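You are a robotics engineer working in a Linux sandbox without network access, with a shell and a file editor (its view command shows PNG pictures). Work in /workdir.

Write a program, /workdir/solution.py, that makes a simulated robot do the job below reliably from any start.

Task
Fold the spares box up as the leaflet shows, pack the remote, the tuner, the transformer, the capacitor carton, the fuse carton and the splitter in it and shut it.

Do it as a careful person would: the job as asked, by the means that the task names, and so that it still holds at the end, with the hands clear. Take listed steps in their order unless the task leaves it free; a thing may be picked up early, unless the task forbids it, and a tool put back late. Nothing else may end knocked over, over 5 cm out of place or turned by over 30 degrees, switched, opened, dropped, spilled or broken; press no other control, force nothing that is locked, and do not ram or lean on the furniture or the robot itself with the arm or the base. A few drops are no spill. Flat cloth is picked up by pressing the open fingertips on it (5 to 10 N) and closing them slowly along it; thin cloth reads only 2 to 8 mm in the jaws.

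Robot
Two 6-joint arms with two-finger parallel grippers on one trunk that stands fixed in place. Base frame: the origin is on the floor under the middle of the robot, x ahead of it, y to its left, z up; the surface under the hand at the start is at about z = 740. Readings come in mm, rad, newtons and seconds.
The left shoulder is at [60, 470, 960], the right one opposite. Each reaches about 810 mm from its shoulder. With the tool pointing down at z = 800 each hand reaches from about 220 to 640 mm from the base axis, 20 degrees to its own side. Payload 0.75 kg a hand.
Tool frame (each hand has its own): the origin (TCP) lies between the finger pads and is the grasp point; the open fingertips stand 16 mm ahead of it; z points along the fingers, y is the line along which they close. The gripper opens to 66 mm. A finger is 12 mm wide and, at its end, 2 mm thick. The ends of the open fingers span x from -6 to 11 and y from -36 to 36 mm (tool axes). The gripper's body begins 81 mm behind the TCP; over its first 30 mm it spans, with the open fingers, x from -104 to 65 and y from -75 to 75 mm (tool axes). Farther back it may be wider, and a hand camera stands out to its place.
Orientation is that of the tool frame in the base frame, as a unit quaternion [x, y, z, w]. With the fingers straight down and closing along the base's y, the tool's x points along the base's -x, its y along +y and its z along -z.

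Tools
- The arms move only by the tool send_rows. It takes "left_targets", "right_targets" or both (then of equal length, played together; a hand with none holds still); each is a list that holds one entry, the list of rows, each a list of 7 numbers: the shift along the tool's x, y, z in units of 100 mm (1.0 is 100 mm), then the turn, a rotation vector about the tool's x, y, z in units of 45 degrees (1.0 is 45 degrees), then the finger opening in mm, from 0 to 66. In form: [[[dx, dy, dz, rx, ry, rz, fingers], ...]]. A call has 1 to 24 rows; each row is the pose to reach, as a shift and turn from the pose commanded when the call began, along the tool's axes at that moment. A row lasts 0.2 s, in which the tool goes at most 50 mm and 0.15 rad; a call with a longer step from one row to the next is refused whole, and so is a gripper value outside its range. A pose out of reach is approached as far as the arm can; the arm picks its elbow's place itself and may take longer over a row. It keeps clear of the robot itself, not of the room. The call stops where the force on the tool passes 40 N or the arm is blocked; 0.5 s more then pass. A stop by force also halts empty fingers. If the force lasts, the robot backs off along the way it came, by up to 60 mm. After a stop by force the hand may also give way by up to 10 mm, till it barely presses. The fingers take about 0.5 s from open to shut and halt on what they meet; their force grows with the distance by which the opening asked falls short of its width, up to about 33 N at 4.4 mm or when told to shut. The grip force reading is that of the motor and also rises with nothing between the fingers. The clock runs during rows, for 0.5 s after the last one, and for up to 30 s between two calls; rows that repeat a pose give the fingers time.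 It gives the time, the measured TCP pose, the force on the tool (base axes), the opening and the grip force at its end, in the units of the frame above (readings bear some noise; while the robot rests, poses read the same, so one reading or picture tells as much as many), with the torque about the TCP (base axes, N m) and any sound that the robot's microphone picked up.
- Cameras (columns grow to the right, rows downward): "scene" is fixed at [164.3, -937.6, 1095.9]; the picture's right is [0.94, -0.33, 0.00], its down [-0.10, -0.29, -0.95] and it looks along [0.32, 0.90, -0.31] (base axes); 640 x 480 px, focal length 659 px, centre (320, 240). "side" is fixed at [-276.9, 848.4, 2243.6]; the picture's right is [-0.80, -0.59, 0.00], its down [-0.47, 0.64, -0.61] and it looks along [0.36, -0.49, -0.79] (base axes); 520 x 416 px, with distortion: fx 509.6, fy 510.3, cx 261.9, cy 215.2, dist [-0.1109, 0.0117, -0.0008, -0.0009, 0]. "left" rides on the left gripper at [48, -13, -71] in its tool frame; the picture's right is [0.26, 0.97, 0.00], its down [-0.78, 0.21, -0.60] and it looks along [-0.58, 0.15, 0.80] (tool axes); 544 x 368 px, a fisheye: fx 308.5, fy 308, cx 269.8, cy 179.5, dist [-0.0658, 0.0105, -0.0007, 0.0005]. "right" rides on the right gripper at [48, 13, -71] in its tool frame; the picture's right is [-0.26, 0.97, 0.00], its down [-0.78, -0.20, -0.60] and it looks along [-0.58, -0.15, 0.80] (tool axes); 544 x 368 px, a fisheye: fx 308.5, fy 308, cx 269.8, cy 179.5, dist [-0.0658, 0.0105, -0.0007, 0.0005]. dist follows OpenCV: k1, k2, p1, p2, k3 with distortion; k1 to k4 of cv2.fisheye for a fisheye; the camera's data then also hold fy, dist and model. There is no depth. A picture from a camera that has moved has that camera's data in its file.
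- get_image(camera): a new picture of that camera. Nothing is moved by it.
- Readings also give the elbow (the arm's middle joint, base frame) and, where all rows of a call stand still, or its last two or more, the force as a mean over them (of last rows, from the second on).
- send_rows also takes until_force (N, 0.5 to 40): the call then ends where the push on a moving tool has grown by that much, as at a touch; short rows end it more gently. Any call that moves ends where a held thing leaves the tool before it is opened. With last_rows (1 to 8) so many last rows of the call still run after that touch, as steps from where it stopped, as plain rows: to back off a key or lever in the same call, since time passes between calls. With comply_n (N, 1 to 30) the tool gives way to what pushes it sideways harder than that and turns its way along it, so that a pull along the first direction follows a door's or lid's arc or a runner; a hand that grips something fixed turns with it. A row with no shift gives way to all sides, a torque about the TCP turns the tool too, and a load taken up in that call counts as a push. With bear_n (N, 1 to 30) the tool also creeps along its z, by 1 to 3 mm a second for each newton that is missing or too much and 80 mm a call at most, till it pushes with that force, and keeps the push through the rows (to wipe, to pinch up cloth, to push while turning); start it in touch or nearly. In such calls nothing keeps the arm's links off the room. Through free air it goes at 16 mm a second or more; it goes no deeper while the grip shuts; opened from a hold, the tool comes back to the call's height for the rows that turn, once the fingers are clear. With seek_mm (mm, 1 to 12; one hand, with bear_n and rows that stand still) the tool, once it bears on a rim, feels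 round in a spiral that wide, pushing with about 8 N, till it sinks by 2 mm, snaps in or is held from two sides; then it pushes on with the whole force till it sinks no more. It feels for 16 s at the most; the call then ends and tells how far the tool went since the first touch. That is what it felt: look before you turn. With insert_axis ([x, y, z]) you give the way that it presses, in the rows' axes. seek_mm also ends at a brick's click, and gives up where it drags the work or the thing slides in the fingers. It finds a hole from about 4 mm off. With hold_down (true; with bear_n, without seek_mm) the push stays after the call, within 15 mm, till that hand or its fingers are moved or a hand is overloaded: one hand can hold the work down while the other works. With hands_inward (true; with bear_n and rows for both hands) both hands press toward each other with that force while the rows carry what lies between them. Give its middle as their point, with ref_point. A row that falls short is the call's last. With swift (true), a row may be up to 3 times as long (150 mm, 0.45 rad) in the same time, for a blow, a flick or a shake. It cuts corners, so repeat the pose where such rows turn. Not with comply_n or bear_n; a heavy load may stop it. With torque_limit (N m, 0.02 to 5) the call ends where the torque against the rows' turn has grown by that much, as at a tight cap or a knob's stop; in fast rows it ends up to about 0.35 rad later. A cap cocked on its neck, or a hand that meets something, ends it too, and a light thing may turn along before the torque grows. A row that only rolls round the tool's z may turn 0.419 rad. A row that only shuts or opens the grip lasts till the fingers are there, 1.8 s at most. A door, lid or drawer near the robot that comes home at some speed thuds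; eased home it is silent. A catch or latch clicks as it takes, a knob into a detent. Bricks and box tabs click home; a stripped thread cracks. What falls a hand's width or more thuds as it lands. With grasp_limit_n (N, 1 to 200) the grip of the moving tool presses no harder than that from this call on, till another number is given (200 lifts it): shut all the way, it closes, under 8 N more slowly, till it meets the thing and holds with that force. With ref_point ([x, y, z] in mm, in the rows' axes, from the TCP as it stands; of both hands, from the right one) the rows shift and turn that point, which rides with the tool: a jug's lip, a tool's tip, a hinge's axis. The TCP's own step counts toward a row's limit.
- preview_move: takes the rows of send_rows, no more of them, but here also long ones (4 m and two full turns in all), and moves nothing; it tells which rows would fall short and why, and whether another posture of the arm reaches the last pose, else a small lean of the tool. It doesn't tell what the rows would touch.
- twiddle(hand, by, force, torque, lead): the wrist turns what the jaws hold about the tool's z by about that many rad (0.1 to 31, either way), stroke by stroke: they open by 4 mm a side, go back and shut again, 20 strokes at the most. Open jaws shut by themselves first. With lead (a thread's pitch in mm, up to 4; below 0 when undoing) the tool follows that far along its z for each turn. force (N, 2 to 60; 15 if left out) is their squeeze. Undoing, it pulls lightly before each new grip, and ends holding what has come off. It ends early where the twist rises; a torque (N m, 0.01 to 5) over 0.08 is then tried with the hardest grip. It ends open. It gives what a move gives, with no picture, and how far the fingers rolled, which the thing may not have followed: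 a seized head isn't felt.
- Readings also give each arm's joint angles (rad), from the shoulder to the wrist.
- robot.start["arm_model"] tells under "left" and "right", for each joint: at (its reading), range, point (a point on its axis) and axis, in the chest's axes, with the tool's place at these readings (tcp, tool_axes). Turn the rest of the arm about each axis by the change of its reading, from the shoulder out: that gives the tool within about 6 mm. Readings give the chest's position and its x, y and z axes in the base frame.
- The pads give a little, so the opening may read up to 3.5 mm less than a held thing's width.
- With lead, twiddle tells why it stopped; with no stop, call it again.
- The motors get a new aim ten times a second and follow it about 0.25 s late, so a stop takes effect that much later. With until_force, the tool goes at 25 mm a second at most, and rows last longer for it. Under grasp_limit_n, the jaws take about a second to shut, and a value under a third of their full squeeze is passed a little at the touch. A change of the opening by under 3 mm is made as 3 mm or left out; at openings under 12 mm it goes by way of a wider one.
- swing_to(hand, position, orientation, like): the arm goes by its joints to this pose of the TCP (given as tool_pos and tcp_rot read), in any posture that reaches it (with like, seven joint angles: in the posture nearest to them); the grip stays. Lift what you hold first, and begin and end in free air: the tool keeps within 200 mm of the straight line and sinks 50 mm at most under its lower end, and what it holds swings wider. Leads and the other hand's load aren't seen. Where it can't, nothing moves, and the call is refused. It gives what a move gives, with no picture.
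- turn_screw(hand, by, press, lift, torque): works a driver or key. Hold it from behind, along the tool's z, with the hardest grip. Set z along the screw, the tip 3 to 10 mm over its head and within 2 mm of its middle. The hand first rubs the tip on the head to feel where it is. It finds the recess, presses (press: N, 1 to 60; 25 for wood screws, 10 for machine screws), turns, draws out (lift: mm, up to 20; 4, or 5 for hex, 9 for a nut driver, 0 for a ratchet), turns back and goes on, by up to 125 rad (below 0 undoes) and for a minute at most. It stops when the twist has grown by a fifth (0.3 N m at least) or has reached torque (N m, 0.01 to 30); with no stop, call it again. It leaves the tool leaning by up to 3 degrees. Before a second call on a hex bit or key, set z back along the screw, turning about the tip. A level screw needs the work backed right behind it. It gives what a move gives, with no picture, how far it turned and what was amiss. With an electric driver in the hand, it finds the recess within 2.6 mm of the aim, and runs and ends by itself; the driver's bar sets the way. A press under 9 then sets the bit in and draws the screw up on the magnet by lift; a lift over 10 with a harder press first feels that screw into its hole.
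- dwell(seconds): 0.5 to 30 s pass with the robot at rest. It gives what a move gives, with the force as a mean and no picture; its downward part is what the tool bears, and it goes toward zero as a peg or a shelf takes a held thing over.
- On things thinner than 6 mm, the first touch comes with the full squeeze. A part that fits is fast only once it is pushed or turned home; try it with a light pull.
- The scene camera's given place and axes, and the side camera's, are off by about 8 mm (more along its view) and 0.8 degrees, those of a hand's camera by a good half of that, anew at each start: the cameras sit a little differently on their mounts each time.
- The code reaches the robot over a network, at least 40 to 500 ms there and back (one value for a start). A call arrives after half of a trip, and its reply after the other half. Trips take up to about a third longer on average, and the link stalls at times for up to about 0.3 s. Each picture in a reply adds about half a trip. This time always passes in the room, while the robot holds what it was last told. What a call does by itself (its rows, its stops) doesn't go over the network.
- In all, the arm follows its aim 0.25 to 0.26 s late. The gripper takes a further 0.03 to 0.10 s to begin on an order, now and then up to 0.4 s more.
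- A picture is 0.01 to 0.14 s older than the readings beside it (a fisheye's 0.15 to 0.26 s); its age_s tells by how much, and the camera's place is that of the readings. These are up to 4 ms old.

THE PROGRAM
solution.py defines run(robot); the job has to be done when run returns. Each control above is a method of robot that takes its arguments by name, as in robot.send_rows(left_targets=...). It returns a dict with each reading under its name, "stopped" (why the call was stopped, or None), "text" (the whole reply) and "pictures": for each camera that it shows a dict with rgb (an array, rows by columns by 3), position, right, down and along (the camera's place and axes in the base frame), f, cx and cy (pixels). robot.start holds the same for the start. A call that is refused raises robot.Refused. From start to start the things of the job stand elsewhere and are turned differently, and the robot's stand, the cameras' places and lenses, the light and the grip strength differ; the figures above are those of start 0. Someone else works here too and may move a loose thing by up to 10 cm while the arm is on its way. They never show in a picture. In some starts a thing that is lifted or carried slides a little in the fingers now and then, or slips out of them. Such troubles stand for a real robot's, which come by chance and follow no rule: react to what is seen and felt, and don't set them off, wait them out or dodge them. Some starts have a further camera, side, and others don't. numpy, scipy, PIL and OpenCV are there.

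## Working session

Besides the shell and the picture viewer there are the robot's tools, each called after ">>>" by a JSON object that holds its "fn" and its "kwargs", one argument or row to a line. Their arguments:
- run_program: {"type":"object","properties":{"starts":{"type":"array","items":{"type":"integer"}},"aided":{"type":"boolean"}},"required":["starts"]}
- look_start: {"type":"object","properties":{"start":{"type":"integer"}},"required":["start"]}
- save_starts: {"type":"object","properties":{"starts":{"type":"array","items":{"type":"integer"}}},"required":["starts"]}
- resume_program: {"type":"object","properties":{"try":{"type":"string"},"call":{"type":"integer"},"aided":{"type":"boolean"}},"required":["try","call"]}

Start 0 reads:
time_s: 0.0
left_tool_pos: [348.8, 53.4, 1012.8]
left_tcp_rot: [0.003, 1.0, 0.01, -0.007]
left_wrist_force: [0.2, 0.3, -0.2]
left_ft_torque: [-0.01, 0.0, 0.01]
left_opening: 65.9
left_finger_force: 0.1
left_joint angles: [0.963, 0.578, 0.0, 0.881, 0.002, 1.707, 0.958]
left_elbow: [182.0, 295.1, 1178.9]
right_tool_pos: [401.8, -325.6, 973.3]
right_tcp_rot: [-0.002, 1.0, -0.002, -0.009]
right_wrist_force: [-0.7, 0.8, 0.4]
right_ft_torque: [0.01, 0.04, 0.05]
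right_opening: 65.9
right_finger_force: 0.0
right_joint angles: [0.398, 0.089, 0.0, 1.754, 0.003, 1.318, 0.393]
right_elbow: [139.0, -437.1, 1253.8]
chest position: [0.1, -0.0, 959.9]
chest axes: [[1.0, 0.0, 0.0], [0.0, 1.0, 0.0], [0.0, 0.0, 1.0]]
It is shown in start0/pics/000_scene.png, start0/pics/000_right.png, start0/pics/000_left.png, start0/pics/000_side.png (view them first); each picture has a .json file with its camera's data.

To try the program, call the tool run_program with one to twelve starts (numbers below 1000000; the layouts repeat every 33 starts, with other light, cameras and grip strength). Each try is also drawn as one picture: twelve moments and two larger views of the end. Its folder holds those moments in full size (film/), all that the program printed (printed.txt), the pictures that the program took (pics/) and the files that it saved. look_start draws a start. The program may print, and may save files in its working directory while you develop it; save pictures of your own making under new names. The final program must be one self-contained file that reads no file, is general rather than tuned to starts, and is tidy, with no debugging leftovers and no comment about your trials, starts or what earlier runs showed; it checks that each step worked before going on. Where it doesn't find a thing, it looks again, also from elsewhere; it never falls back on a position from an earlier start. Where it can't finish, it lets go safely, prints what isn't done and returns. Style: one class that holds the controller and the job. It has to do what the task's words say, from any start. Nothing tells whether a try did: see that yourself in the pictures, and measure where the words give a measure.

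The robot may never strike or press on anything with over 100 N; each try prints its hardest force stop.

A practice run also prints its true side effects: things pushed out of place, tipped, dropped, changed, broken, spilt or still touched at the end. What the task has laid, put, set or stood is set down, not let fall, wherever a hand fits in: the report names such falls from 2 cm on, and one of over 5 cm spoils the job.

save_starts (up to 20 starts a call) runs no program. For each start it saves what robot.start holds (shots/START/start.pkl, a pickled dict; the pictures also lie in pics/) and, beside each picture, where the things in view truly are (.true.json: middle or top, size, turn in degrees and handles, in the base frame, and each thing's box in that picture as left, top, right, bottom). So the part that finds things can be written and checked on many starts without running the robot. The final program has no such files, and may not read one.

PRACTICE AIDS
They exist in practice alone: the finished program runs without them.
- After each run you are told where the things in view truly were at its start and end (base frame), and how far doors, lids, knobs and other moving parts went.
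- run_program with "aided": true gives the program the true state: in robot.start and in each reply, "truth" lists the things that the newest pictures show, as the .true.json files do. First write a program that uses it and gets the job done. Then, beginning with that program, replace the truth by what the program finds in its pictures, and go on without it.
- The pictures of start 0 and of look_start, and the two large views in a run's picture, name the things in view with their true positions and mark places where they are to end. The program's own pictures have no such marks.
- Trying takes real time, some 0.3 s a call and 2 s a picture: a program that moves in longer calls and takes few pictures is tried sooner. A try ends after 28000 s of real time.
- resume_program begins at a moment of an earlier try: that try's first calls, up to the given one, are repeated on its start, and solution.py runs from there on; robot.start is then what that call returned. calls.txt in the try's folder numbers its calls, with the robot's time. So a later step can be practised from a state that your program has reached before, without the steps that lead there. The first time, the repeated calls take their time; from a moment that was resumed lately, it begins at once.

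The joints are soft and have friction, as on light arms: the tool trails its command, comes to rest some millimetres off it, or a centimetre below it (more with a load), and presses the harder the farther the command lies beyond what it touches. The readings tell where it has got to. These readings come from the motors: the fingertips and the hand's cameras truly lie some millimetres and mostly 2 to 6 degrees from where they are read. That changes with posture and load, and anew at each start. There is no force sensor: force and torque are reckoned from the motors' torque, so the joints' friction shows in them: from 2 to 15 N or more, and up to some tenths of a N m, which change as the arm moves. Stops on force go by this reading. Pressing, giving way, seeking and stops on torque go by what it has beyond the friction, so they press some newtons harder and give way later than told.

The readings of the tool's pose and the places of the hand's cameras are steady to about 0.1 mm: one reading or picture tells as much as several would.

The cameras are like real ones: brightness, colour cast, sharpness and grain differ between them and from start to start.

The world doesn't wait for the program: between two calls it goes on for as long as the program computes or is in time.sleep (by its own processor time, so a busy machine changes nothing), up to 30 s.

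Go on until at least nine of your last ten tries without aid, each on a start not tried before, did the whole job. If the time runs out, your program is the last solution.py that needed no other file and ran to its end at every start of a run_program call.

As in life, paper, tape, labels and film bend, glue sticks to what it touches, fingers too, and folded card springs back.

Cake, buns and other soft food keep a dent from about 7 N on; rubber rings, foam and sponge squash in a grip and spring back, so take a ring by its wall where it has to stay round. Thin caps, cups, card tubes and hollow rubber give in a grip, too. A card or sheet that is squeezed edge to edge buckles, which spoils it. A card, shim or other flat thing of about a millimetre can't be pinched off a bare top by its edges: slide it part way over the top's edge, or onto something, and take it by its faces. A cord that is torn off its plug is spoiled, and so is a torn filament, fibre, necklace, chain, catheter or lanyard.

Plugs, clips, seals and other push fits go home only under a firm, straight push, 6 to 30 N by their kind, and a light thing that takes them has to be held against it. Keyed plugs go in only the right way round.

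```bash
cd /workdir; ls -laR . | head -60; cat start0/pics/*.json; nproc; free -g; python3 -V
```

```text
.:
total 16
drwxr-xr-x  4 agent agent 4096 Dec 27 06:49 .
drwxr-xr-x 22 root  root  4096 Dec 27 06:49 ..
drwxr-xr-x  2 agent agent 4096 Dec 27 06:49 pics
drwxr-xr-x  3 agent agent 4096 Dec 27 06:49 start0

./pics:
total 8
drwxr-xr-x 2 agent agent 4096 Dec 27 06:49 .
drwxr-xr-x 4 agent agent 4096 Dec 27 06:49 ..

./start0:
total 12
drwxr-xr-x 3 agent agent 4096 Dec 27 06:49 .
drwxr-xr-x 4 agent agent 4096 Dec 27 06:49 ..
drwxr-xr-x 2 agent agent 4096 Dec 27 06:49 pics

./start0/pics:
total 1300
drwxr-xr-x 2 agent agent   4096 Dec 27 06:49 .
drwxr-xr-x 3 agent agent   4096 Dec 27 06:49 ..
-rw-r--r-- 1 agent agent    272 Jan  1  1970 000_left.json
-rw-r--r-- 1 agent agent 245921 Jan  1  1970 000_left.png
-rw-r--r-- 1 agent agent    275 Jan  1  1970 000_right.json
-rw-r--r-- 1 agent agent 317861 Jan  1  1970 000_right.png
-rw-r--r-- 1 agent agent    197 Jan  1  1970 000_scene.json
-rw-r--r-- 1 agent agent 424968 Jan  1  1970 000_scene.png
-rw-r--r-- 1 agent agent    275 Jan  1  1970 000_side.json
-rw-r--r-- 1 agent agent 308387 Jan  1  1970 000_side.png
{"position": [301.2, 39.9, 1084.9], "right": [-0.2524, 0.9674, 0.0223], "down": [0.7846, 0.1911, 0.5899], "along": [0.5664, 0.1663, -0.8072], "f": 308.5, "cx": 269.8, "cy": 179.5, "fy": 308.0, "dist": [-0.0658, 0.0105, -0.0007, 0.0005], "model": "fisheye", "age_s": 0.238}{"position": [355.3, -313.1, 1043.4], "right": [0.2512, 0.9679, -0.0089], "down": [0.7871, -0.1989, 0.5839], "along": [0.5633, -0.1537, -0.8118], "f": 308.5, "cx": 269.8, "cy": 179.5, "fy": 308.0, "dist": [-0.0658, 0.0105, -0.0007, 0.0005], "model": "fisheye", "age_s": 0.19}{"position": [164.3, -937.6, 1095.9], "right": [0.9431, -0.3326, 0.0], "down": [-0.1029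, -0.2919, -0.9509], "along": [0.3162, 0.8968, -0.3095], "f": 659.4, "cx": 320.0, "cy": 240.0, "age_s": 0.028}{"position": [-276.9, 848.4, 2243.6], "right": [-0.8041, -0.5945, 0.0], "down": [-0.4708, 0.6368, -0.6106], "along": [0.363, -0.491, -0.792], "f": 509.6, "cx": 261.9, "cy": 215.2, "fy": 510.3, "dist": [-0.1109, 0.0117, -0.0008, -0.0009, 0], "model": "radial", "age_s": 0.019}2
               total        used        free      shared  buff/cache   available
Mem:               3           0           3           0           0           3
Swap:              0           0           0
Python 3.13.15
```

View /workdir/start0/pics/000_scene.png

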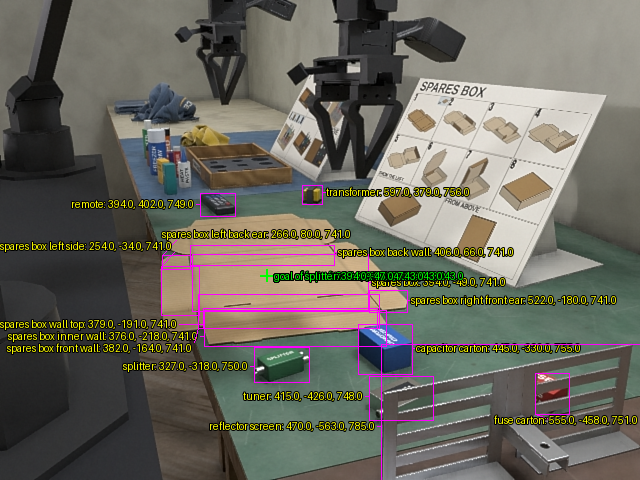

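View /workdir/start0/pics/000_side.png

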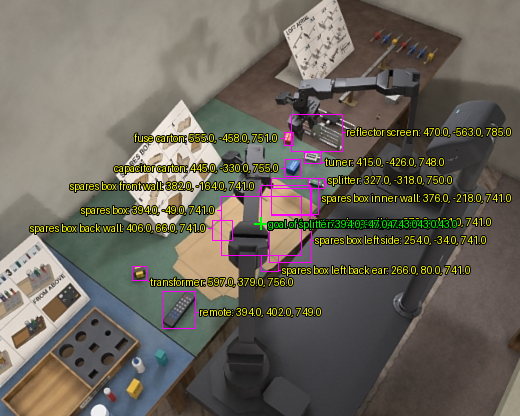

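View /workdir/start0/pics/000_left.png

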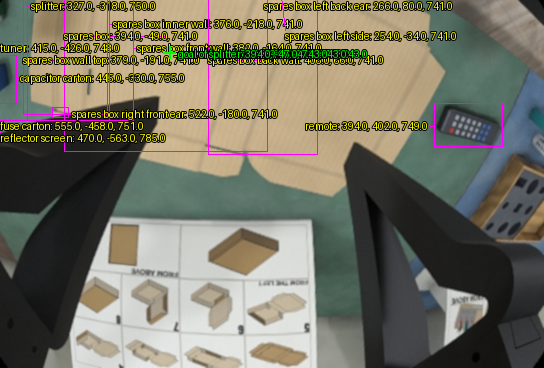

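View /workdir/start0/pics/000_right.png

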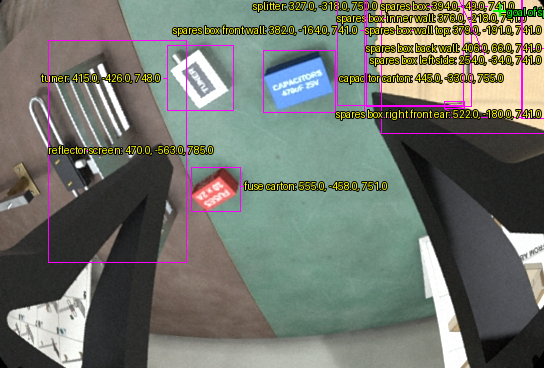

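>>> {"fn": "save_starts", "kwargs": {
  "starts": [0,1,2,3,4,5,6,7,8,9,10,11,12,13,14,15,16,17,18,19]
}}

```text
shots/0: start.pkl, pics/000_scene.true.json, pics/000_right.true.json, pics/000_left.true.json, pics/000_side.true.json
shots/1: start.pkl, pics/000_scene.true.json, pics/000_right.true.json, pics/000_left.true.json, pics/000_side.true.json
shots/2: start.pkl, pics/000_scene.true.json, pics/000_right.true.json, pics/000_left.true.json, pics/000_side.true.json
shots/3: start.pkl, pics/000_scene.true.json, pics/000_right.true.json, pics/000_left.true.json, pics/000_side.true.json
shots/4: start.pkl, pics/000_scene.true.json, pics/000_right.true.json, pics/000_left.true.json, pics/000_side.true.json
shots/5: start.pkl, pics/000_scene.true.json, pics/000_right.true.json, pics/000_left.true.json, pics/000_side.true.json
shots/6: start.pkl, pics/000_scene.true.json, pics/000_right.true.json, pics/000_left.true.json, pics/000_side.true.json
shots/7: start.pkl, pics/000_scene.true.json, pics/000_right.true.json, pics/000_left.true.json, pics/000_side.true.json
shots/8: start.pkl, pics/000_scene.true.json, pics/000_right.true.json, pics/000_left.true.json, pics/000_side.true.json
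shots/9: start.pkl, pics/000_scene.true.json, pics/000_right.true.json, pics/000_left.true.json, pics/000_side.true.json
shots/10: start.pkl, pics/000_scene.true.json, pics/000_right.true.json, pics/000_left.true.json, pics/000_side.true.json
shots/11: start.pkl, pics/000_scene.true.json, pics/000_right.true.json, pics/000_left.true.json, pics/000_side.true.json
shots/12: start.pkl, pics/000_scene.true.json, pics/000_right.true.json, pics/000_left.true.json, pics/000_side.true.json
shots/13: start.pkl, pics/000_scene.true.json, pics/000_right.true.json, pics/000_left.true.json, pics/000_side.true.json
shots/14: start.pkl, pics/000_scene.true.json, pics/000_right.true.json, pics/000_left.true.json, pics/000_side.true.json
shots/15: start.pkl, pics/000_scene.true.json, pics/000_right.true.json, pics/000_left.true.json, pics/000_side.true.json
shots/16: start.pkl, pics/000_scene.true.json, pics/000_right.true.json, pics/000_left.true.json, pics/000_side.true.json
shots/17: start.pkl, pics/000_scene.true.json, pics/000_right.true.json, pics/000_left.true.json, pics/000_side.true.json
shots/18: start.pkl, pics/000_scene.true.json, pics/000_right.true.json, pics/000_left.true.json, pics/000_side.true.json
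shots/19: start.pkl, pics/000_scene.true.json, pics/000_right.true.json, pics/000_left.true.json, pics/000_side.true.json
```

>>> {"fn": "save_starts", "kwargs": {
  "starts": [20,21,22,23,24,25,26,27,28,29,30,31,32]
}}

```text
shots/20: start.pkl, pics/000_scene.true.json, pics/000_right.true.json, pics/000_left.true.json, pics/000_side.true.json
shots/21: start.pkl, pics/000_scene.true.json, pics/000_right.true.json, pics/000_left.true.json, pics/000_side.true.json
shots/22: start.pkl, pics/000_scene.true.json, pics/000_right.true.json, pics/000_left.true.json, pics/000_side.true.json
shots/23: start.pkl, pics/000_scene.true.json, pics/000_right.true.json, pics/000_left.true.json, pics/000_side.true.json
shots/24: start.pkl, pics/000_scene.true.json, pics/000_right.true.json, pics/000_left.true.json, pics/000_side.true.json
shots/25: start.pkl, pics/000_scene.true.json, pics/000_right.true.json, pics/000_left.true.json, pics/000_side.true.json
shots/26: start.pkl, pics/000_scene.true.json, pics/000_right.true.json, pics/000_left.true.json, pics/000_side.true.json
shots/27: start.pkl, pics/000_scene.true.json, pics/000_right.true.json, pics/000_left.true.json, pics/000_side.true.json
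shots/28: start.pkl, pics/000_scene.true.json, pics/000_right.true.json, pics/000_left.true.json, pics/000_side.true.json
shots/29: start.pkl, pics/000_scene.true.json, pics/000_right.true.json, pics/000_left.true.json, pics/000_side.true.json
shots/30: start.pkl, pics/000_scene.true.json, pics/000_right.true.json, pics/000_left.true.json, pics/000_side.true.json
shots/31: start.pkl, pics/000_scene.true.json, pics/000_right.true.json, pics/000_left.true.json, pics/000_side.true.json
shots/32: start.pkl, pics/000_scene.true.json, pics/000_right.true.json, pics/000_left.true.json, pics/000_side.true.json
```

```bash
cd /workdir; ls -R shots/0; cat shots/0/pics/000_scene.true.json; python3 -c "
import pickle
s=pickle.load(open('shots/0/start.pkl','rb'))
for k,v in s.items():
    if k=='pictures':
        for c,p in v.items(): print(c,{a:(b if a!='rgb' else b.shape) for a,b in p.items()})
    else: print(k,v)
"; pip list 2>/dev/null
```

```text
shots/0:
pics
start.pkl

shots/0/pics:
000_left.json
000_left.png
000_left.true.json
000_right.json
000_right.png
000_right.true.json
000_scene.json
000_scene.png
000_scene.true.json
000_side.json
000_side.png
000_side.true.json
{"time_s": 0.0, "things": [{"name": "spares box", "centre": [394.0, -49.0, 741.0], "size": [233.0, 183.0, 3.0], "yaw": -6.0, "tilt": 0, "foot_top_z": [740.0, 743.0], "box": [192, 254, 368, 311]}, {"name": "remote", "centre": [394.0, 402.0, 749.0], "size": [42.0, 130.0, 18.0], "yaw": -175.0, "tilt": 0, "foot_top_z": [740.0, 758.0], "box": [200, 193, 235, 216]}, {"name": "spares box inside", "top": [394.0, -47.0, 743.0], "size": [206.0, 146.0], "yaw": -6.0}, {"name": "tuner", "centre": [415.0, -426.0, 748.0], "size": [63.0, 38.0, 17.0], "yaw": -163.0, "tilt": 0, "foot_top_z": [740.0, 757.0], "box": [369, 376,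 433, 420]}, {"name": "transformer", "centre": [597.0, 379.0, 756.0], "size": [40.0, 36.0, 32.0], "yaw": -124.0, "tilt": 0, "foot_top_z": [740.0, 772.0], "box": [302, 185, 322, 204]}, {"name": "capacitor carton", "centre": [445.0, -330.0, 755.0], "size": [55.0, 36.0, 30.0], "yaw": 98.0, "tilt": 0, "foot_top_z": [740.0, 770.0], "box": [358, 324, 412, 374]}, {"name": "fuse carton", "centre": [555.0, -458.0, 751.0], "size": [50.0, 30.0, 22.0], "yaw": -68.0, "tilt": 0, "foot_top_z": [740.0, 762.0], "box": [535, 373, 569, 414]}, {"name": "splitter", "centre": [327.0, -318.0, 750.0], "size": [61.0, 26.0, 20.0], "yaw": 14.0, "tilt": 0, "foot_top_z": [740.0, 760.0], "box": [254, 347, 309, 382]}, {"name": "spares box inner wall", "centre": [376.0, -218.0, 741.0], "handles": [[375.0, -234.0, 741.0]], "moves": "turns", "axis": [-0.99, 0.1, 0.0], "pivot": [379.0, -194.0, 741.0], "now": 0.0, "shut_open": [90.0, 0.0], "box": [204, 310, 386, 346]}, {"name": "spares box wall top", "centre": [379.0, -191.0, 741.0], "moves": "turns", "axis": [-0.99, 0.1, 0.0], "pivot": [380.0, -188.0, 741.0], "now": -0.0, "shut_open": [90.0, 0.0], "box": [203, 308, 377, 328]}, {"name": "spares box back wall", "centre": [406.0, 66.0, 741.0], "moves": "turns", "axis": [0.99, -0.1, 0.0], "pivot": [403.0, 42.0, 741.0], "now": -0.0, "shut_open": [90.0, 0.0], "box": [190, 245, 334, 265]}, {"name": "spares box left back ear", "centre": [266.0, 80.0, 741.0], "handles": [[278.0, 100.0, 741.0]], "moves": "turns", "axis": [0.99, -0.1, 0.0], "pivot": [262.0, 53.0, 741.0], "now": 0.0, "shut_open": [90.0, 0.0], "box": [162, 255, 190, 269]}, {"name": "spares box front wall", "centre": [382.0, -164.0, 741.0], "moves": "turns", "axis": [-0.99, 0.1, 0.0], "pivot": [384.0, -140.0, 741.0], "now": -0.0, "shut_open": [90.0, 0.0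], "box": [198, 294, 379, 328]}, {"name": "reflector screen", "centre": [470.0, -563.0, 785.0], "size": [62.0, 240.0, 90.0], "yaw": -90.0, "tilt": 0, "foot_top_z": [740.0, 830.0], "box": [381, 344, 640, 480]}, {"name": "spares box left side", "centre": [254.0, -34.0, 741.0], "moves": "turns", "axis": [0.1, 0.99, 0.0], "pivot": [278.0, -37.0, 741.0], "now": 0.0, "shut_open": [90.0, 0.0], "box": [161, 266, 199, 315]}, {"name": "spares box right front ear", "centre": [522.0, -180.0, 741.0], "handles": [[515.0, -202.0, 741.0]], "moves": "turns", "axis": [-0.99, 0.1, 0.0], "pivot": [525.0, -151.0, 741.0], "now": -0.0, "shut_open": [90.0, 0.0], "box": [369, 290, 407, 312]}]}stopped None
text time_s: 0.0
left_tool_pos: [348.8, 53.4, 1012.8]
left_tcp_rot: [0.003, 1.0, 0.01, -0.007]
left_wrist_force: [0.2, 0.3, -0.2]
left_ft_torque: [-0.01, 0.0, 0.01]
left_opening: 65.9
left_finger_force: 0.1
left_joint angles: [0.963, 0.578, 0.0, 0.881, 0.002, 1.707, 0.958]
left_elbow: [182.0, 295.1, 1178.9]
right_tool_pos: [401.8, -325.6, 973.3]
right_tcp_rot: [-0.002, 1.0, -0.002, -0.009]
right_wrist_force: [-0.7, 0.8, 0.4]
right_ft_torque: [0.01, 0.04, 0.05]
right_opening: 65.9
right_finger_force: 0.0
right_joint angles: [0.398, 0.089, 0.0, 1.754, 0.003, 1.318, 0.393]
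right_elbow: [139.0, -437.1, 1253.8]
chest position: [0.1, -0.0, 959.9]
chest axes: [[1.0, 0.0, 0.0], [0.0, 1.0, 0.0], [0.0, 0.0, 1.0]]
time_s 0.0
left_tool_pos [348.8, 53.4, 1012.8]
left_tcp_rot [0.003, 1.0, 0.01, -0.007]
left_wrist_force [0.2, 0.3, -0.2]
left_ft_torque [-0.01, 0.0, 0.01]
left_opening 65.9
left_finger_force 0.1
left_joint angles [0.963, 0.578, 0.0, 0.881, 0.002, 1.707, 0.958]
left_elbow [182.0, 295.1, 1178.9]
right_tool_pos [401.8, -325.6, 973.3]
right_tcp_rot [-0.002, 1.0, -0.002, -0.009]
right_wrist_force [-0.7, 0.8, 0.4]
right_ft_torque [0.01, 0.04, 0.05]
right_opening 65.9
right_finger_force 0.0
right_joint angles [0.398, 0.089, 0.0, 1.754, 0.003, 1.318, 0.393]
right_elbow [139.0, -437.1, 1253.8]
chest position [0.1, -0.0, 959.9]
chest axes [[1.0, 0.0, 0.0], [0.0, 1.0, 0.0], [0.0, 0.0, 1.0]]
scene {'position': array([ 164.3, -937.6, 1095.9]), 'right': array([ 0.9431, -0.3326,  0.    ]), 'down': array([-0.1029, -0.2919, -0.9509]), 'along': array([ 0.3162,  0.8968, -0.3095]), 'f': 659.4, 'cx': 320.0, 'cy': 240.0, 'age_s': 0.028, 'rgb': (480, 640, 3)}
right {'position': array([ 355.3, -313.1, 1043.4]), 'right': array([ 0.2512,  0.9679, -0.0089]), 'down': array([ 0.7871, -0.1989,  0.5839]), 'along': array([ 0.5633, -0.1537, -0.8118]), 'f': 308.5, 'cx': 269.8, 'cy': 179.5, 'fy': 308.0, 'dist': array([-0.0658,  0.0105, -0.0007,  0.0005]), 'model': 'fisheye', 'age_s': 0.19, 'rgb': (368, 544, 3)}
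left {'position': array([ 301.2,   39.9, 1084.9]), 'right': array([-0.2524,  0.9674,  0.0223]), 'down': array([0.7846, 0.1911, 0.5899]), 'along': array([ 0.5664,  0.1663, -0.8072]), 'f': 308.5, 'cx': 269.8, 'cy': 179.5, 'fy': 308.0, 'dist': array([-0.0658,  0.0105, -0.0007,  0.0005]), 'model': 'fisheye', 'age_s': 0.238, 'rgb': (368, 544, 3)}
side {'position': array([-276.9,  848.4, 2243.6]), 'right': array([-0.8041, -0.5945,  0.    ]), 'down': array([-0.4708,  0.6368, -0.6106]), 'along': array([ 0.363, -0.491, -0.792]), 'f': 509.6, 'cx': 261.9, 'cy': 215.2, 'fy': 510.3, 'dist': array([-0.1109,  0.0117, -0.0008, -0.0009,  0.    ]), 'model': 'radial', 'age_s': 0.019, 'rgb': (416, 520, 3)}
arm_model {'left': {'at': [0.96395, 0.57701, 0.0, 0.88157, 0.00087, 1.70746, 0.95871], 'range': [[-3.05433, 3.05433], [-1.81514, 1.22173], [0.0, 0.0], [0.03491, 3.10669], [-3.05433, 3.05433], [-1.8326, 2.19911], [-3.05433, 3.05433]], 'point': [[60.0, 470.0, -48.0], [60.0, 470.0, 0.0], [60.0, 470.0, 0.0], [181.8, 294.6, 218.9], [295.1, 131.3, 241.3], [351.8, 49.7, 252.5], [350.3, 51.7, 147.8]], 'axis': [[0.0, 0.0, -1.0], [0.8215, 0.5703, 0.0], [0.0, 0.0, 0.0], [0.8215, 0.5703, 0.0], [-0.5667, 0.8163, -0.112], [0.8215, 0.5702, -0.0009], [0.0146, -0.0195, 0.9997]], 'slides': [False, False, False, False, False, False, False], 'tcp': [348.9, 53.6, 52.9], 'tool_axes': [[-0.9999, 0.0044, 0.0139], [0.0047, 0.9998, 0.0195], [-0.0138, 0.0195, -0.9997]]}, 'right': {'at': [0.39811, 0.08814, 0.0, 1.75475, 0.00332, 1.31737, 0.3927], 'range': [[-3.05433, 3.05433], [-1.81514, 1.22173], [0.0, 0.0], [0.03491, 3.10669], [-3.05433, 3.05433], [-1.8326, 2.19911], [-3.05433, 3.05433]], 'point': [[60.0, -470.0, -48.1], [60.0, -470.0, 0.0], [60.0, -470.0, 0.0], [139.0, -436.8, 293.6], [316.6, -362.1, 239.8], [405.4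, -324.7, 212.9], [403.5, -325.2, 108.2]], 'axis': [[0.0, 0.0, 1.0], [-0.3877, 0.9218, 0.0], [0.0, 0.0, 0.0], [-0.3877, 0.9218, 0.0], [0.8879, 0.3734, -0.2688], [-0.3869, 0.9221, 0.0031], [-0.0184, -0.0043, -0.9998]], 'slides': [False, False, False, False, False, False, False], 'tcp': [401.8, -325.6, 13.2], 'tool_axes': [[-0.9998, -0.0038, 0.0177], [-0.0039, 1.0, -0.0043], [-0.0177, -0.0043, -0.9998]]}}
```

```bash
cd /workdir; python3 -c "
import json,glob
for s in range(33):
    d={}
    for f in glob.glob(f'shots/{s}/pics/*.true.json'):
        for t in json.load(open(f))['things']: d[t['name']]=t
    if s==0:
        for k,t in d.items(): print(k,{a:b for a,b in t.items() if a not in('name','box')})
    b=d['spares box']
    print(s,len(glob.glob(f'shots/{s}/pics/*.true.json')),b['centre'],b['size'],b['yaw'],[ (k[:4],d[k]['centre'][:2],d[k]['yaw']) for k in ['remote','tuner','transformer','capacitor carton','fuse carton','splitter'] if k in d])
"; python3 -c "
import numpy,scipy,cv2,PIL;print(numpy.__version__,scipy.__version__,cv2.__version__,PIL.__version__)
import matplotlib"; python3 -c "import mujoco"
```

```text
spares box {'centre': [394.0, -49.0, 741.0], 'size': [233.0, 183.0, 3.0], 'yaw': -6.0, 'tilt': 0, 'foot_top_z': [740.0, 743.0]}
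remote {'centre': [394.0, 402.0, 749.0], 'size': [42.0, 130.0, 18.0], 'yaw': -175.0, 'tilt': 0, 'foot_top_z': [740.0, 758.0]}
spares box inside {'top': [394.0, -47.0, 743.0], 'size': [206.0, 146.0], 'yaw': -6.0}
tuner {'centre': [415.0, -426.0, 748.0], 'size': [63.0, 38.0, 17.0], 'yaw': -163.0, 'tilt': 0, 'foot_top_z': [740.0, 757.0]}
transformer {'centre': [597.0, 379.0, 756.0], 'size': [40.0, 36.0, 32.0], 'yaw': -124.0, 'tilt': 0, 'foot_top_z': [740.0, 772.0]}
capacitor carton {'centre': [445.0, -330.0, 755.0], 'size': [55.0, 36.0, 30.0], 'yaw': 98.0, 'tilt': 0, 'foot_top_z': [740.0, 770.0]}
fuse carton {'centre': [555.0, -458.0, 751.0], 'size': [50.0, 30.0, 22.0], 'yaw': -68.0, 'tilt': 0, 'foot_top_z': [740.0, 762.0]}
splitter {'centre': [327.0, -318.0, 750.0], 'size': [61.0, 26.0, 20.0], 'yaw': 14.0, 'tilt': 0, 'foot_top_z': [740.0, 760.0]}
spares box inner wall {'centre': [376.0, -218.0, 741.0], 'handles': [[375.0, -234.0, 741.0]], 'moves': 'turns', 'axis': [-0.99, 0.1, 0.0], 'pivot': [379.0, -194.0, 741.0], 'now': 0.0, 'shut_open': [90.0, 0.0]}
spares box wall top {'centre': [379.0, -191.0, 741.0], 'moves': 'turns', 'axis': [-0.99, 0.1, 0.0], 'pivot': [380.0, -188.0, 741.0], 'now': -0.0, 'shut_open': [90.0, 0.0]}
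spares box back wall {'centre': [406.0, 66.0, 741.0], 'moves': 'turns', 'axis': [0.99, -0.1, 0.0], 'pivot': [403.0, 42.0, 741.0], 'now': -0.0, 'shut_open': [90.0, 0.0]}
spares box left back ear {'centre': [266.0, 80.0, 741.0], 'handles': [[278.0, 100.0, 741.0]], 'moves': 'turns', 'axis': [0.99, -0.1, 0.0], 'pivot': [262.0, 53.0, 741.0], 'now': 0.0, 'shut_open': [90.0, 0.0]}
spares box front wall {'centre': [382.0, -164.0, 741.0], 'moves': 'turns', 'axis': [-0.99, 0.1, 0.0], 'pivot': [384.0, -140.0, 741.0], 'now': -0.0, 'shut_open': [90.0, 0.0]}
reflector screen {'centre': [470.0, -563.0, 785.0], 'size': [62.0, 240.0, 90.0], 'yaw': -90.0, 'tilt': 0, 'foot_top_z': [740.0, 830.0]}
spares box left side {'centre': [254.0, -34.0, 741.0], 'moves': 'turns', 'axis': [0.1, 0.99, 0.0], 'pivot': [278.0, -37.0, 741.0], 'now': 0.0, 'shut_open': [90.0, 0.0]}
spares box right front ear {'centre': [522.0, -180.0, 741.0], 'handles': [[515.0, -202.0, 741.0]], 'moves': 'turns', 'axis': [-0.99, 0.1, 0.0], 'pivot': [525.0, -151.0, 741.0], 'now': -0.0, 'shut_open': [90.0, 0.0]}
0 4 [394.0, -49.0, 741.0] [233.0, 183.0, 3.0] -6.0 [('remo', [394.0, 402.0], -175.0), ('tune', [415.0, -426.0], -163.0), ('tran', [597.0, 379.0], -124.0), ('capa', [445.0, -330.0], 98.0), ('fuse', [555.0, -458.0], -68.0), ('spli', [327.0, -318.0], 14.0)]
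1 4 [347.0, -124.0, 741.0] [233.0, 183.0, 3.0] -4.0 [('remo', [358.0, 314.0], -103.0), ('tune', [378.0, -444.0], 93.0), ('tran', [536.0, 244.0], 135.0), ('capa', [278.0, -457.0], -43.0), ('fuse', [531.0, -326.0], 141.0), ('spli', [495.0, -488.0], -156.0)]
2 4 [384.0, -214.0, 741.0] [233.0, 183.0, 3.0] -7.0 [('remo', [397.0, 233.0], 87.0), ('tune', [462.0, -595.0], 75.0), ('tran', [533.0, 154.0], -39.0), ('capa', [264.0, -506.0], -8.0), ('fuse', [351.0, -464.0], -107.0), ('spli', [361.0, -549.0], -133.0)]
3 4 [388.0, -42.0, 741.0] [233.0, 183.0, 3.0] 36.0 [('remo', [290.0, 436.0], 148.0), ('tune', [494.0, -395.0], -167.0), ('tran', [403.0, 400.0], -56.0), ('capa', [640.0, -279.0], 169.0), ('fuse', [323.0, -319.0], 49.0), ('spli', [519.0, -326.0], -154.0)]
4 4 [410.0, -39.0, 741.0] [233.0, 183.0, 3.0] 10.0 [('remo', [556.0, 412.0], 68.0), ('tune', [567.0, -407.0], -172.0), ('tran', [512.0, 324.0], -173.0), ('capa', [406.0, -397.0], -112.0), ('fuse', [298.0, -379.0], -110.0), ('spli', [446.0, -283.0], 154.0)]
5 4 [403.0, -47.0, 741.0] [233.0, 183.0, 3.0] 8.0 [('remo', [493.0, 366.0], -158.0), ('tune', [384.0, -293.0], -155.0), ('tran', [599.0, 308.0], 11.0), ('capa', [394.0, -411.0], 25.0), ('fuse', [306.0, -383.0], 114.0), ('spli', [474.0, -384.0], -6.0)]
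6 4 [352.0, -82.0, 741.0] [233.0, 183.0, 3.0] 8.0 [('remo', [380.0, 388.0], -8.0), ('tune', [533.0, -347.0], 120.0), ('tran', [465.0, 357.0], 111.0), ('capa', [357.0, -336.0], 55.0), ('fuse', [246.0, -356.0], -79.0), ('spli', [382.0, -477.0], -77.0)]
7 4 [361.0, -53.0, 741.0] [233.0, 183.0, 3.0] 8.0 [('remo', [554.0, 351.0], -67.0), ('tune', [513.0, -288.0], 165.0), ('tran', [376.0, 348.0], 31.0), ('capa', [595.0, -410.0], 171.0), ('fuse', [393.0, -454.0], -3.0), ('spli', [320.0, -300.0], -157.0)]
8 4 [316.0, -151.0, 741.0] [233.0, 183.0, 3.0] 16.0 [('remo', [389.0, 253.0], -62.0), ('tune', [421.0, -396.0], 79.0), ('tran', [426.0, 377.0], 67.0), ('capa', [224.0, -467.0], 24.0), ('fuse', [331.0, -444.0], -160.0), ('spli', [516.0, -406.0], 171.0)]
9 4 [493.0, 5.0, 741.0] [233.0, 183.0, 3.0] -5.0 [('remo', [341.0, 432.0], 80.0), ('tune', [618.0, -251.0], 50.0), ('tran', [506.0, 398.0], -24.0), ('capa', [382.0, -247.0], 90.0), ('fuse', [309.0, -255.0], 64.0), ('spli', [481.0, -255.0], 174.0)]
10 4 [420.0, -34.0, 741.0] [233.0, 183.0, 3.0] 8.0 [('remo', [592.0, 355.0], -84.0), ('tune', [474.0, -284.0], 18.0), ('tran', [264.0, 416.0], -47.0), ('capa', [370.0, -311.0], 157.0), ('fuse', [287.0, -297.0], -11.0), ('spli', [492.0, -368.0], 141.0)]
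11 4 [457.0, -110.0, 741.0] [233.0, 183.0, 3.0] -4.0 [('remo', [326.0, 356.0], 148.0), ('tune', [534.0, -455.0], -18.0), ('tran', [470.0, 296.0], -148.0), ('capa', [512.0, -356.0], 43.0), ('fuse', [337.0, -362.0], 148.0), ('spli', [431.0, -486.0], 86.0)]
12 4 [359.0, -201.0, 741.0] [233.0, 183.0, 3.0] -18.0 [('remo', [321.0, 299.0], -69.0), ('tune', [573.0, -398.0], 83.0), ('tran', [532.0, 214.0], 60.0), ('capa', [531.0, -509.0], 27.0), ('fuse', [271.0, -455.0], -47.0), ('spli', [403.0, -477.0], -145.0)]
13 4 [366.0, -91.0, 741.0] [233.0, 183.0, 3.0] 24.0 [('remo', [282.0, 330.0], 110.0), ('tune', [246.0, -322.0], -110.0), ('tran', [400.0, 303.0], 53.0), ('capa', [563.0, -380.0], -30.0), ('fuse', [302.0, -420.0], -113.0), ('spli', [433.0, -385.0], -133.0)]
14 4 [352.0, -218.0, 741.0] [233.0, 183.0, 3.0] 10.0 [('remo', [271.0, 270.0], 25.0), ('tune', [588.0, -438.0], -143.0), ('tran', [395.0, 313.0], -108.0), ('capa', [502.0, -477.0], -46.0), ('fuse', [300.0, -526.0], -144.0), ('spli', [387.0, -460.0], 174.0)]
15 4 [321.0, -183.0, 741.0] [233.0, 183.0, 3.0] -18.0 [('remo', [341.0, 280.0], -2.0), ('tune', [352.0, -506.0], -127.0), ('tran', [527.0, 197.0], -7.0), ('capa', [476.0, -397.0], -121.0), ('fuse', [235.0, -402.0], 79.0), ('spli', [261.0, -475.0], 151.0)]
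16 4 [424.0, -94.0, 741.0] [233.0, 183.0, 3.0] 31.0 [('remo', [644.0, 377.0], 152.0), ('tune', [646.0, -313.0], -30.0), ('tran', [423.0, 401.0], 13.0), ('capa', [544.0, -345.0], -88.0), ('fuse', [445.0, -416.0], -63.0), ('spli', [311.0, -354.0], -149.0)]
17 4 [340.0, -135.0, 741.0] [233.0, 183.0, 3.0] 10.0 [('remo', [270.0, 277.0], -93.0), ('tune', [482.0, -474.0], -122.0), ('tran', [378.0, 322.0], -14.0), ('capa', [245.0, -456.0], 42.0), ('fuse', [526.0, -303.0], 82.0), ('spli', [250.0, -362.0], 35.0)]
18 4 [353.0, -72.0, 741.0] [233.0, 183.0, 3.0] -10.0 [('remo', [396.0, 430.0], -149.0), ('tune', [224.0, -361.0], -150.0), ('tran', [523.0, 287.0], -169.0), ('capa', [407.0, -355.0], 159.0), ('fuse', [499.0, -334.0], 97.0), ('spli', [372.0, -445.0], 151.0)]
19 4 [416.0, -154.0, 741.0] [233.0, 183.0, 3.0] 10.0 [('remo', [349.0, 280.0], 96.0), ('tune', [415.0, -413.0], 3.0), ('tran', [586.0, 205.0], 12.0), ('capa', [303.0, -404.0], 79.0), ('fuse', [624.0, -367.0], -78.0), ('spli', [480.0, -572.0], 38.0)]
20 4 [392.0, -119.0, 741.0] [233.0, 183.0, 3.0] -3.0 [('remo', [367.0, 411.0], 22.0), ('tune', [622.0, -313.0], -90.0), ('tran', [549.0, 290.0], -61.0), ('capa', [351.0, -387.0], 174.0), ('fuse', [427.0, -403.0], 91.0), ('spli', [563.0, -420.0], 2.0)]
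21 4 [360.0, -127.0, 741.0] [233.0, 183.0, 3.0] -19.0 [('remo', [257.0, 255.0], -171.0), ('tune', [420.0, -396.0], 142.0), ('tran', [487.0, 260.0], 66.0), ('capa', [524.0, -402.0], -50.0), ('fuse', [273.0, -383.0], 21.0), ('spli', [447.0, -487.0], 40.0)]
22 4 [393.0, -31.0, 741.0] [233.0, 183.0, 3.0] -2.0 [('remo', [370.0, 486.0], 36.0), ('tune', [603.0, -339.0], -13.0), ('tran', [504.0, 444.0], 146.0), ('capa', [257.0, -326.0], 163.0), ('fuse', [481.0, -293.0], -35.0), ('spli', [575.0, -247.0], 20.0)]
23 4 [359.0, -33.0, 741.0] [233.0, 183.0, 3.0] 15.0 [('remo', [504.0, 324.0], 129.0), ('tune', [288.0, -424.0], -53.0), ('tran', [247.0, 340.0], 91.0), ('capa', [431.0, -321.0], 79.0), ('fuse', [391.0, -462.0], 59.0), ('spli', [504.0, -323.0], -68.0)]
24 4 [386.0, -174.0, 741.0] [233.0, 183.0, 3.0] 18.0 [('remo', [407.0, 258.0], 34.0), ('tune', [312.0, -513.0], 93.0), ('tran', [555.0, 337.0], 85.0), ('capa', [523.0, -450.0], 36.0), ('fuse', [392.0, -426.0], -91.0), ('spli', [429.0, -505.0], -23.0)]
25 4 [408.0, -158.0, 741.0] [233.0, 183.0, 3.0] -1.0 [('remo', [453.0, 283.0], 64.0), ('tune', [537.0, -400.0], 58.0), ('tran', [329.0, 316.0], -119.0), ('capa', [375.0, -402.0], -72.0), ('fuse', [491.0, -518.0], 154.0), ('spli', [336.0, -550.0], 52.0)]
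26 4 [296.0, -77.0, 741.0] [233.0, 183.0, 3.0] -5.0 [('remo', [387.0, 341.0], -77.0), ('tune', [518.0, -327.0], -144.0), ('tran', [521.0, 325.0], -177.0), ('capa', [394.0, -416.0], -106.0), ('fuse', [297.0, -460.0], -67.0), ('spli', [310.0, -384.0], 132.0)]
27 4 [378.0, -19.0, 741.0] [233.0, 183.0, 3.0] 18.0 [('remo', [482.0, 452.0], 104.0), ('tune', [492.0, -372.0], -43.0), ('tran', [513.0, 362.0], -134.0), ('capa', [400.0, -389.0], 80.0), ('fuse', [663.0, -108.0], -157.0), ('spli', [296.0, -300.0], 65.0)]
28 4 [333.0, -90.0, 741.0] [233.0, 183.0, 3.0] 24.0 [('remo', [261.0, 415.0], -130.0), ('tune', [350.0, -372.0], -6.0), ('tran', [458.0, 336.0], 57.0), ('capa', [359.0, -472.0], 73.0), ('fuse', [216.0, -357.0], -151.0), ('spli', [271.0, -443.0], 12.0)]
29 4 [407.0, -203.0, 741.0] [233.0, 183.0, 3.0] 18.0 [('remo', [311.0, 240.0], -51.0), ('tune', [568.0, -569.0], -103.0), ('tran', [432.0, 199.0], 160.0), ('capa', [503.0, -433.0], -169.0), ('fuse', [324.0, -492.0], -46.0), ('spli', [450.0, -552.0], -173.0)]
30 4 [364.0, -224.0, 741.0] [233.0, 183.0, 3.0] 6.0 [('remo', [274.0, 259.0], -52.0), ('tune', [373.0, -571.0], -151.0), ('tran', [390.0, 178.0], -126.0), ('capa', [292.0, -620.0], 59.0), ('fuse', [303.0, -501.0], 174.0), ('spli', [439.0, -474.0], 29.0)]
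31 4 [357.0, -119.0, 741.0] [233.0, 183.0, 3.0] -17.0 [('remo', [414.0, 305.0], -98.0), ('tune', [447.0, -365.0], -132.0), ('tran', [343.0, 387.0], -63.0), ('capa', [346.0, -432.0], -155.0), ('fuse', [362.0, -517.0], 133.0), ('spli', [219.0, -353.0], -44.0)]
32 4 [403.0, -108.0, 741.0] [233.0, 183.0, 3.0] -3.0 [('remo', [340.0, 299.0], 82.0), ('tune', [609.0, -361.0], -133.0), ('tran', [437.0, 369.0], 85.0), ('capa', [343.0, -519.0], 60.0), ('fuse', [460.0, -436.0], -11.0), ('spli', [562.0, -467.0], -137.0)]
2.3.5 1.16.1 4.12.0 12.3.0Traceback (most recent call last):
  File "<string>", line 3, in <module>
    import matplotlib
ModuleNotFoundError: No module named 'matplotlib'
```

```bash
cd /workdir; mkdir -p v; python3 -c "
import cv2
im=cv2.imread('shots/0/pics/000_scene.png')
cv2.imwrite('v/a.png',cv2.resize(im[60:300,340:620],None,fx=5,fy=5,interpolation=cv2.INTER_CUBIC))
cv2.imwrite('v/b.png',cv2.resize(im,None,fx=2,fy=2,interpolation=cv2.INTER_CUBIC))
"
```

```text
(no output)
```

View /workdir/v/a.png

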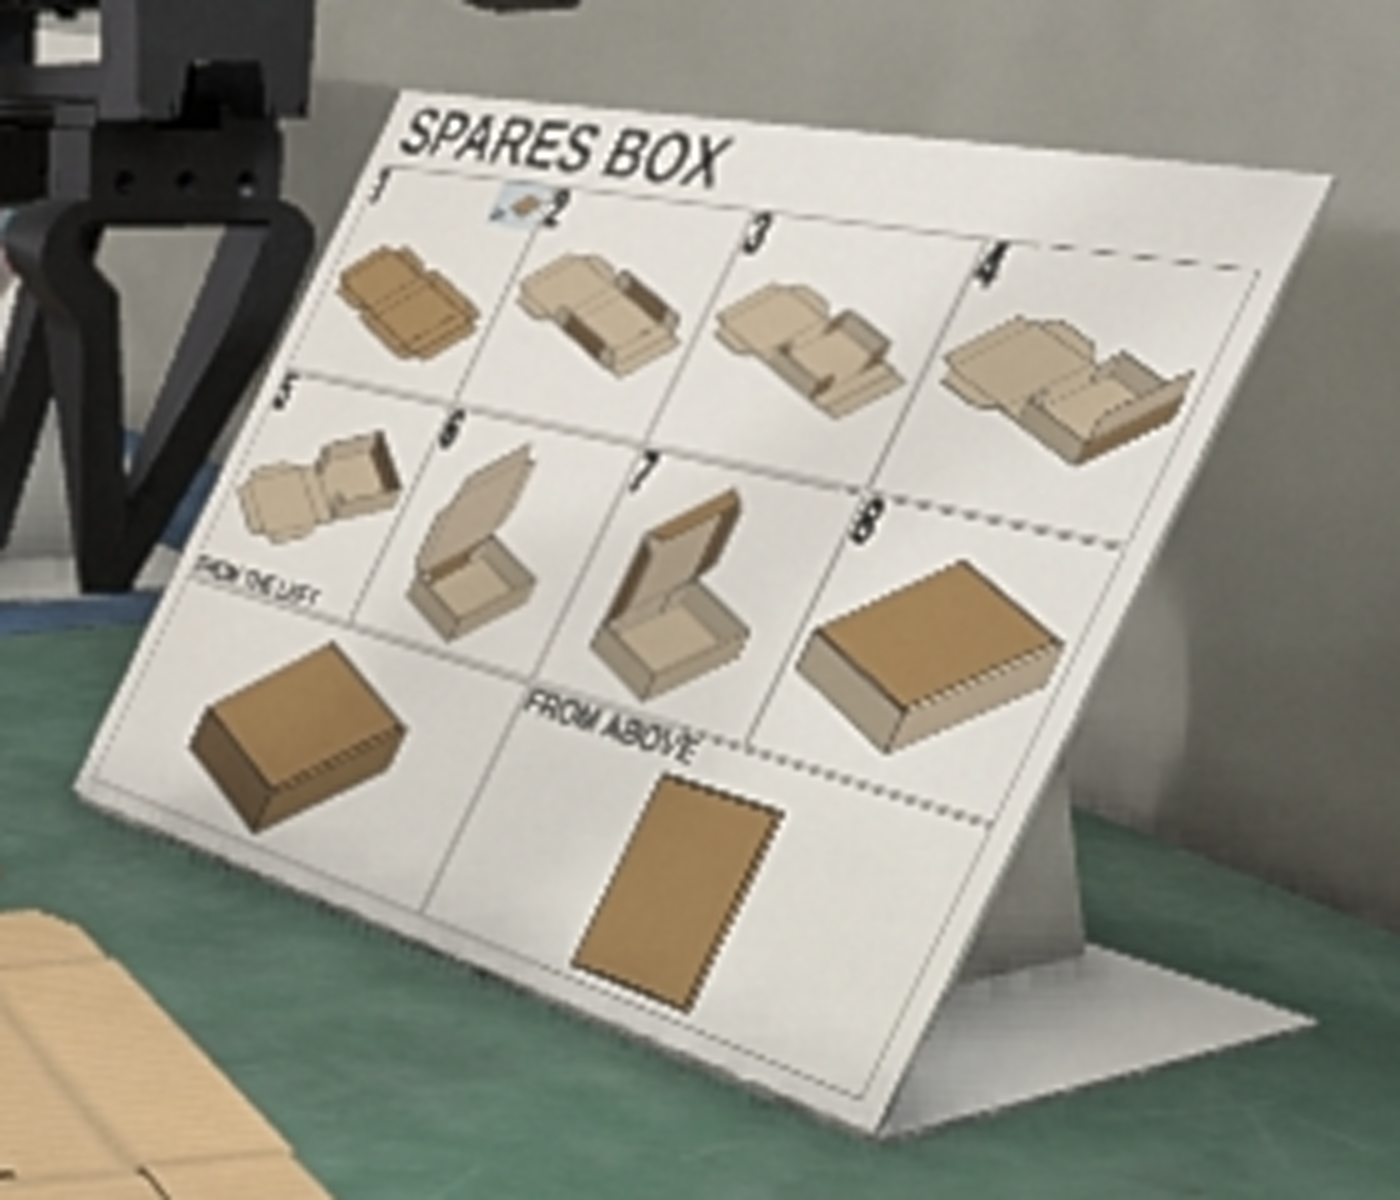

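View /workdir/v/b.png

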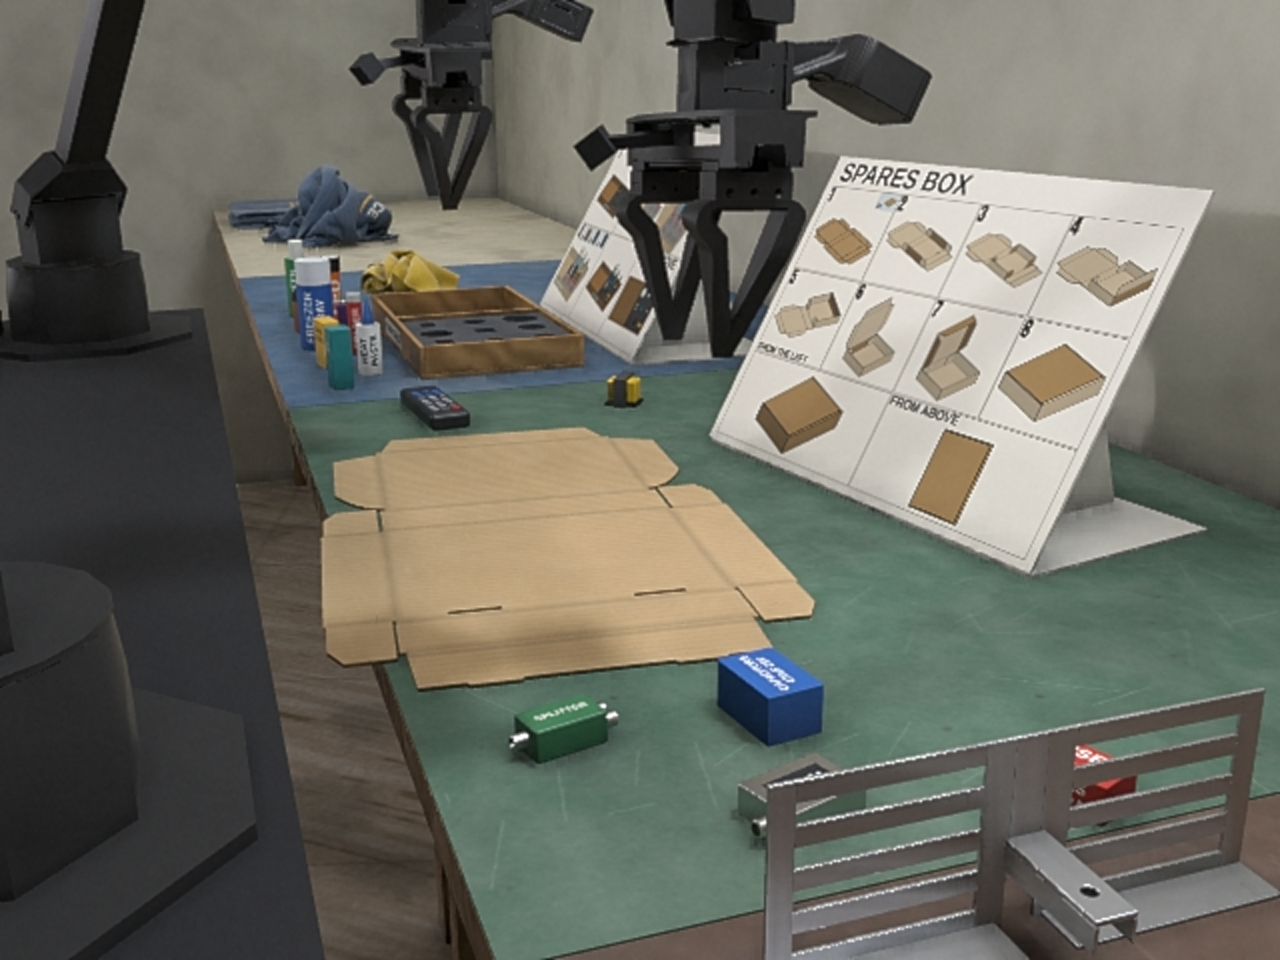

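```bash
cd /workdir; python3 -c "
import cv2,numpy as np
for n,r in enumerate([range(0,12),range(12,24),range(24,33)]):
    ims=[cv2.resize(cv2.imread(f'shots/{s}/pics/000_scene.png'),(480,360),interpolation=cv2.INTER_AREA) for s in r]
    for i,s in zip(ims,r): cv2.putText(i,str(s),(5,25),0,0.9,(0,255,255),2)
    while len(ims)<12: ims.append(ims[0]*0)
    cv2.imwrite(f'v/m{n}.png',np.vstack([np.hstack(ims[i:i+4]) for i in (0,4,8)]))
ims=[cv2.resize(cv2.imread(f'shots/{s}/pics/000_side.png'),(480,384),interpolation=cv2.INTER_AREA) for s in range(12)]
cv2.imwrite(f'v/s.png',np.vstack([np.hstack(ims[i:i+4]) for i in (0,4,8)]))
"; python3 -c "import mujoco; print(mujoco.__version__)"; python3 -c "import numba"; which gcc cc
```

```text
3.10.0Traceback (most recent call last):
  File "<string>", line 1, in <module>
    import numba
ModuleNotFoundError: No module named 'numba'
which: no gcc in (/usr/local/sbin:/usr/local/bin:/usr/sbin:/usr/bin:/sbin:/bin)
which: no cc in (/usr/local/sbin:/usr/local/bin:/usr/sbin:/usr/bin:/sbin:/bin)
```

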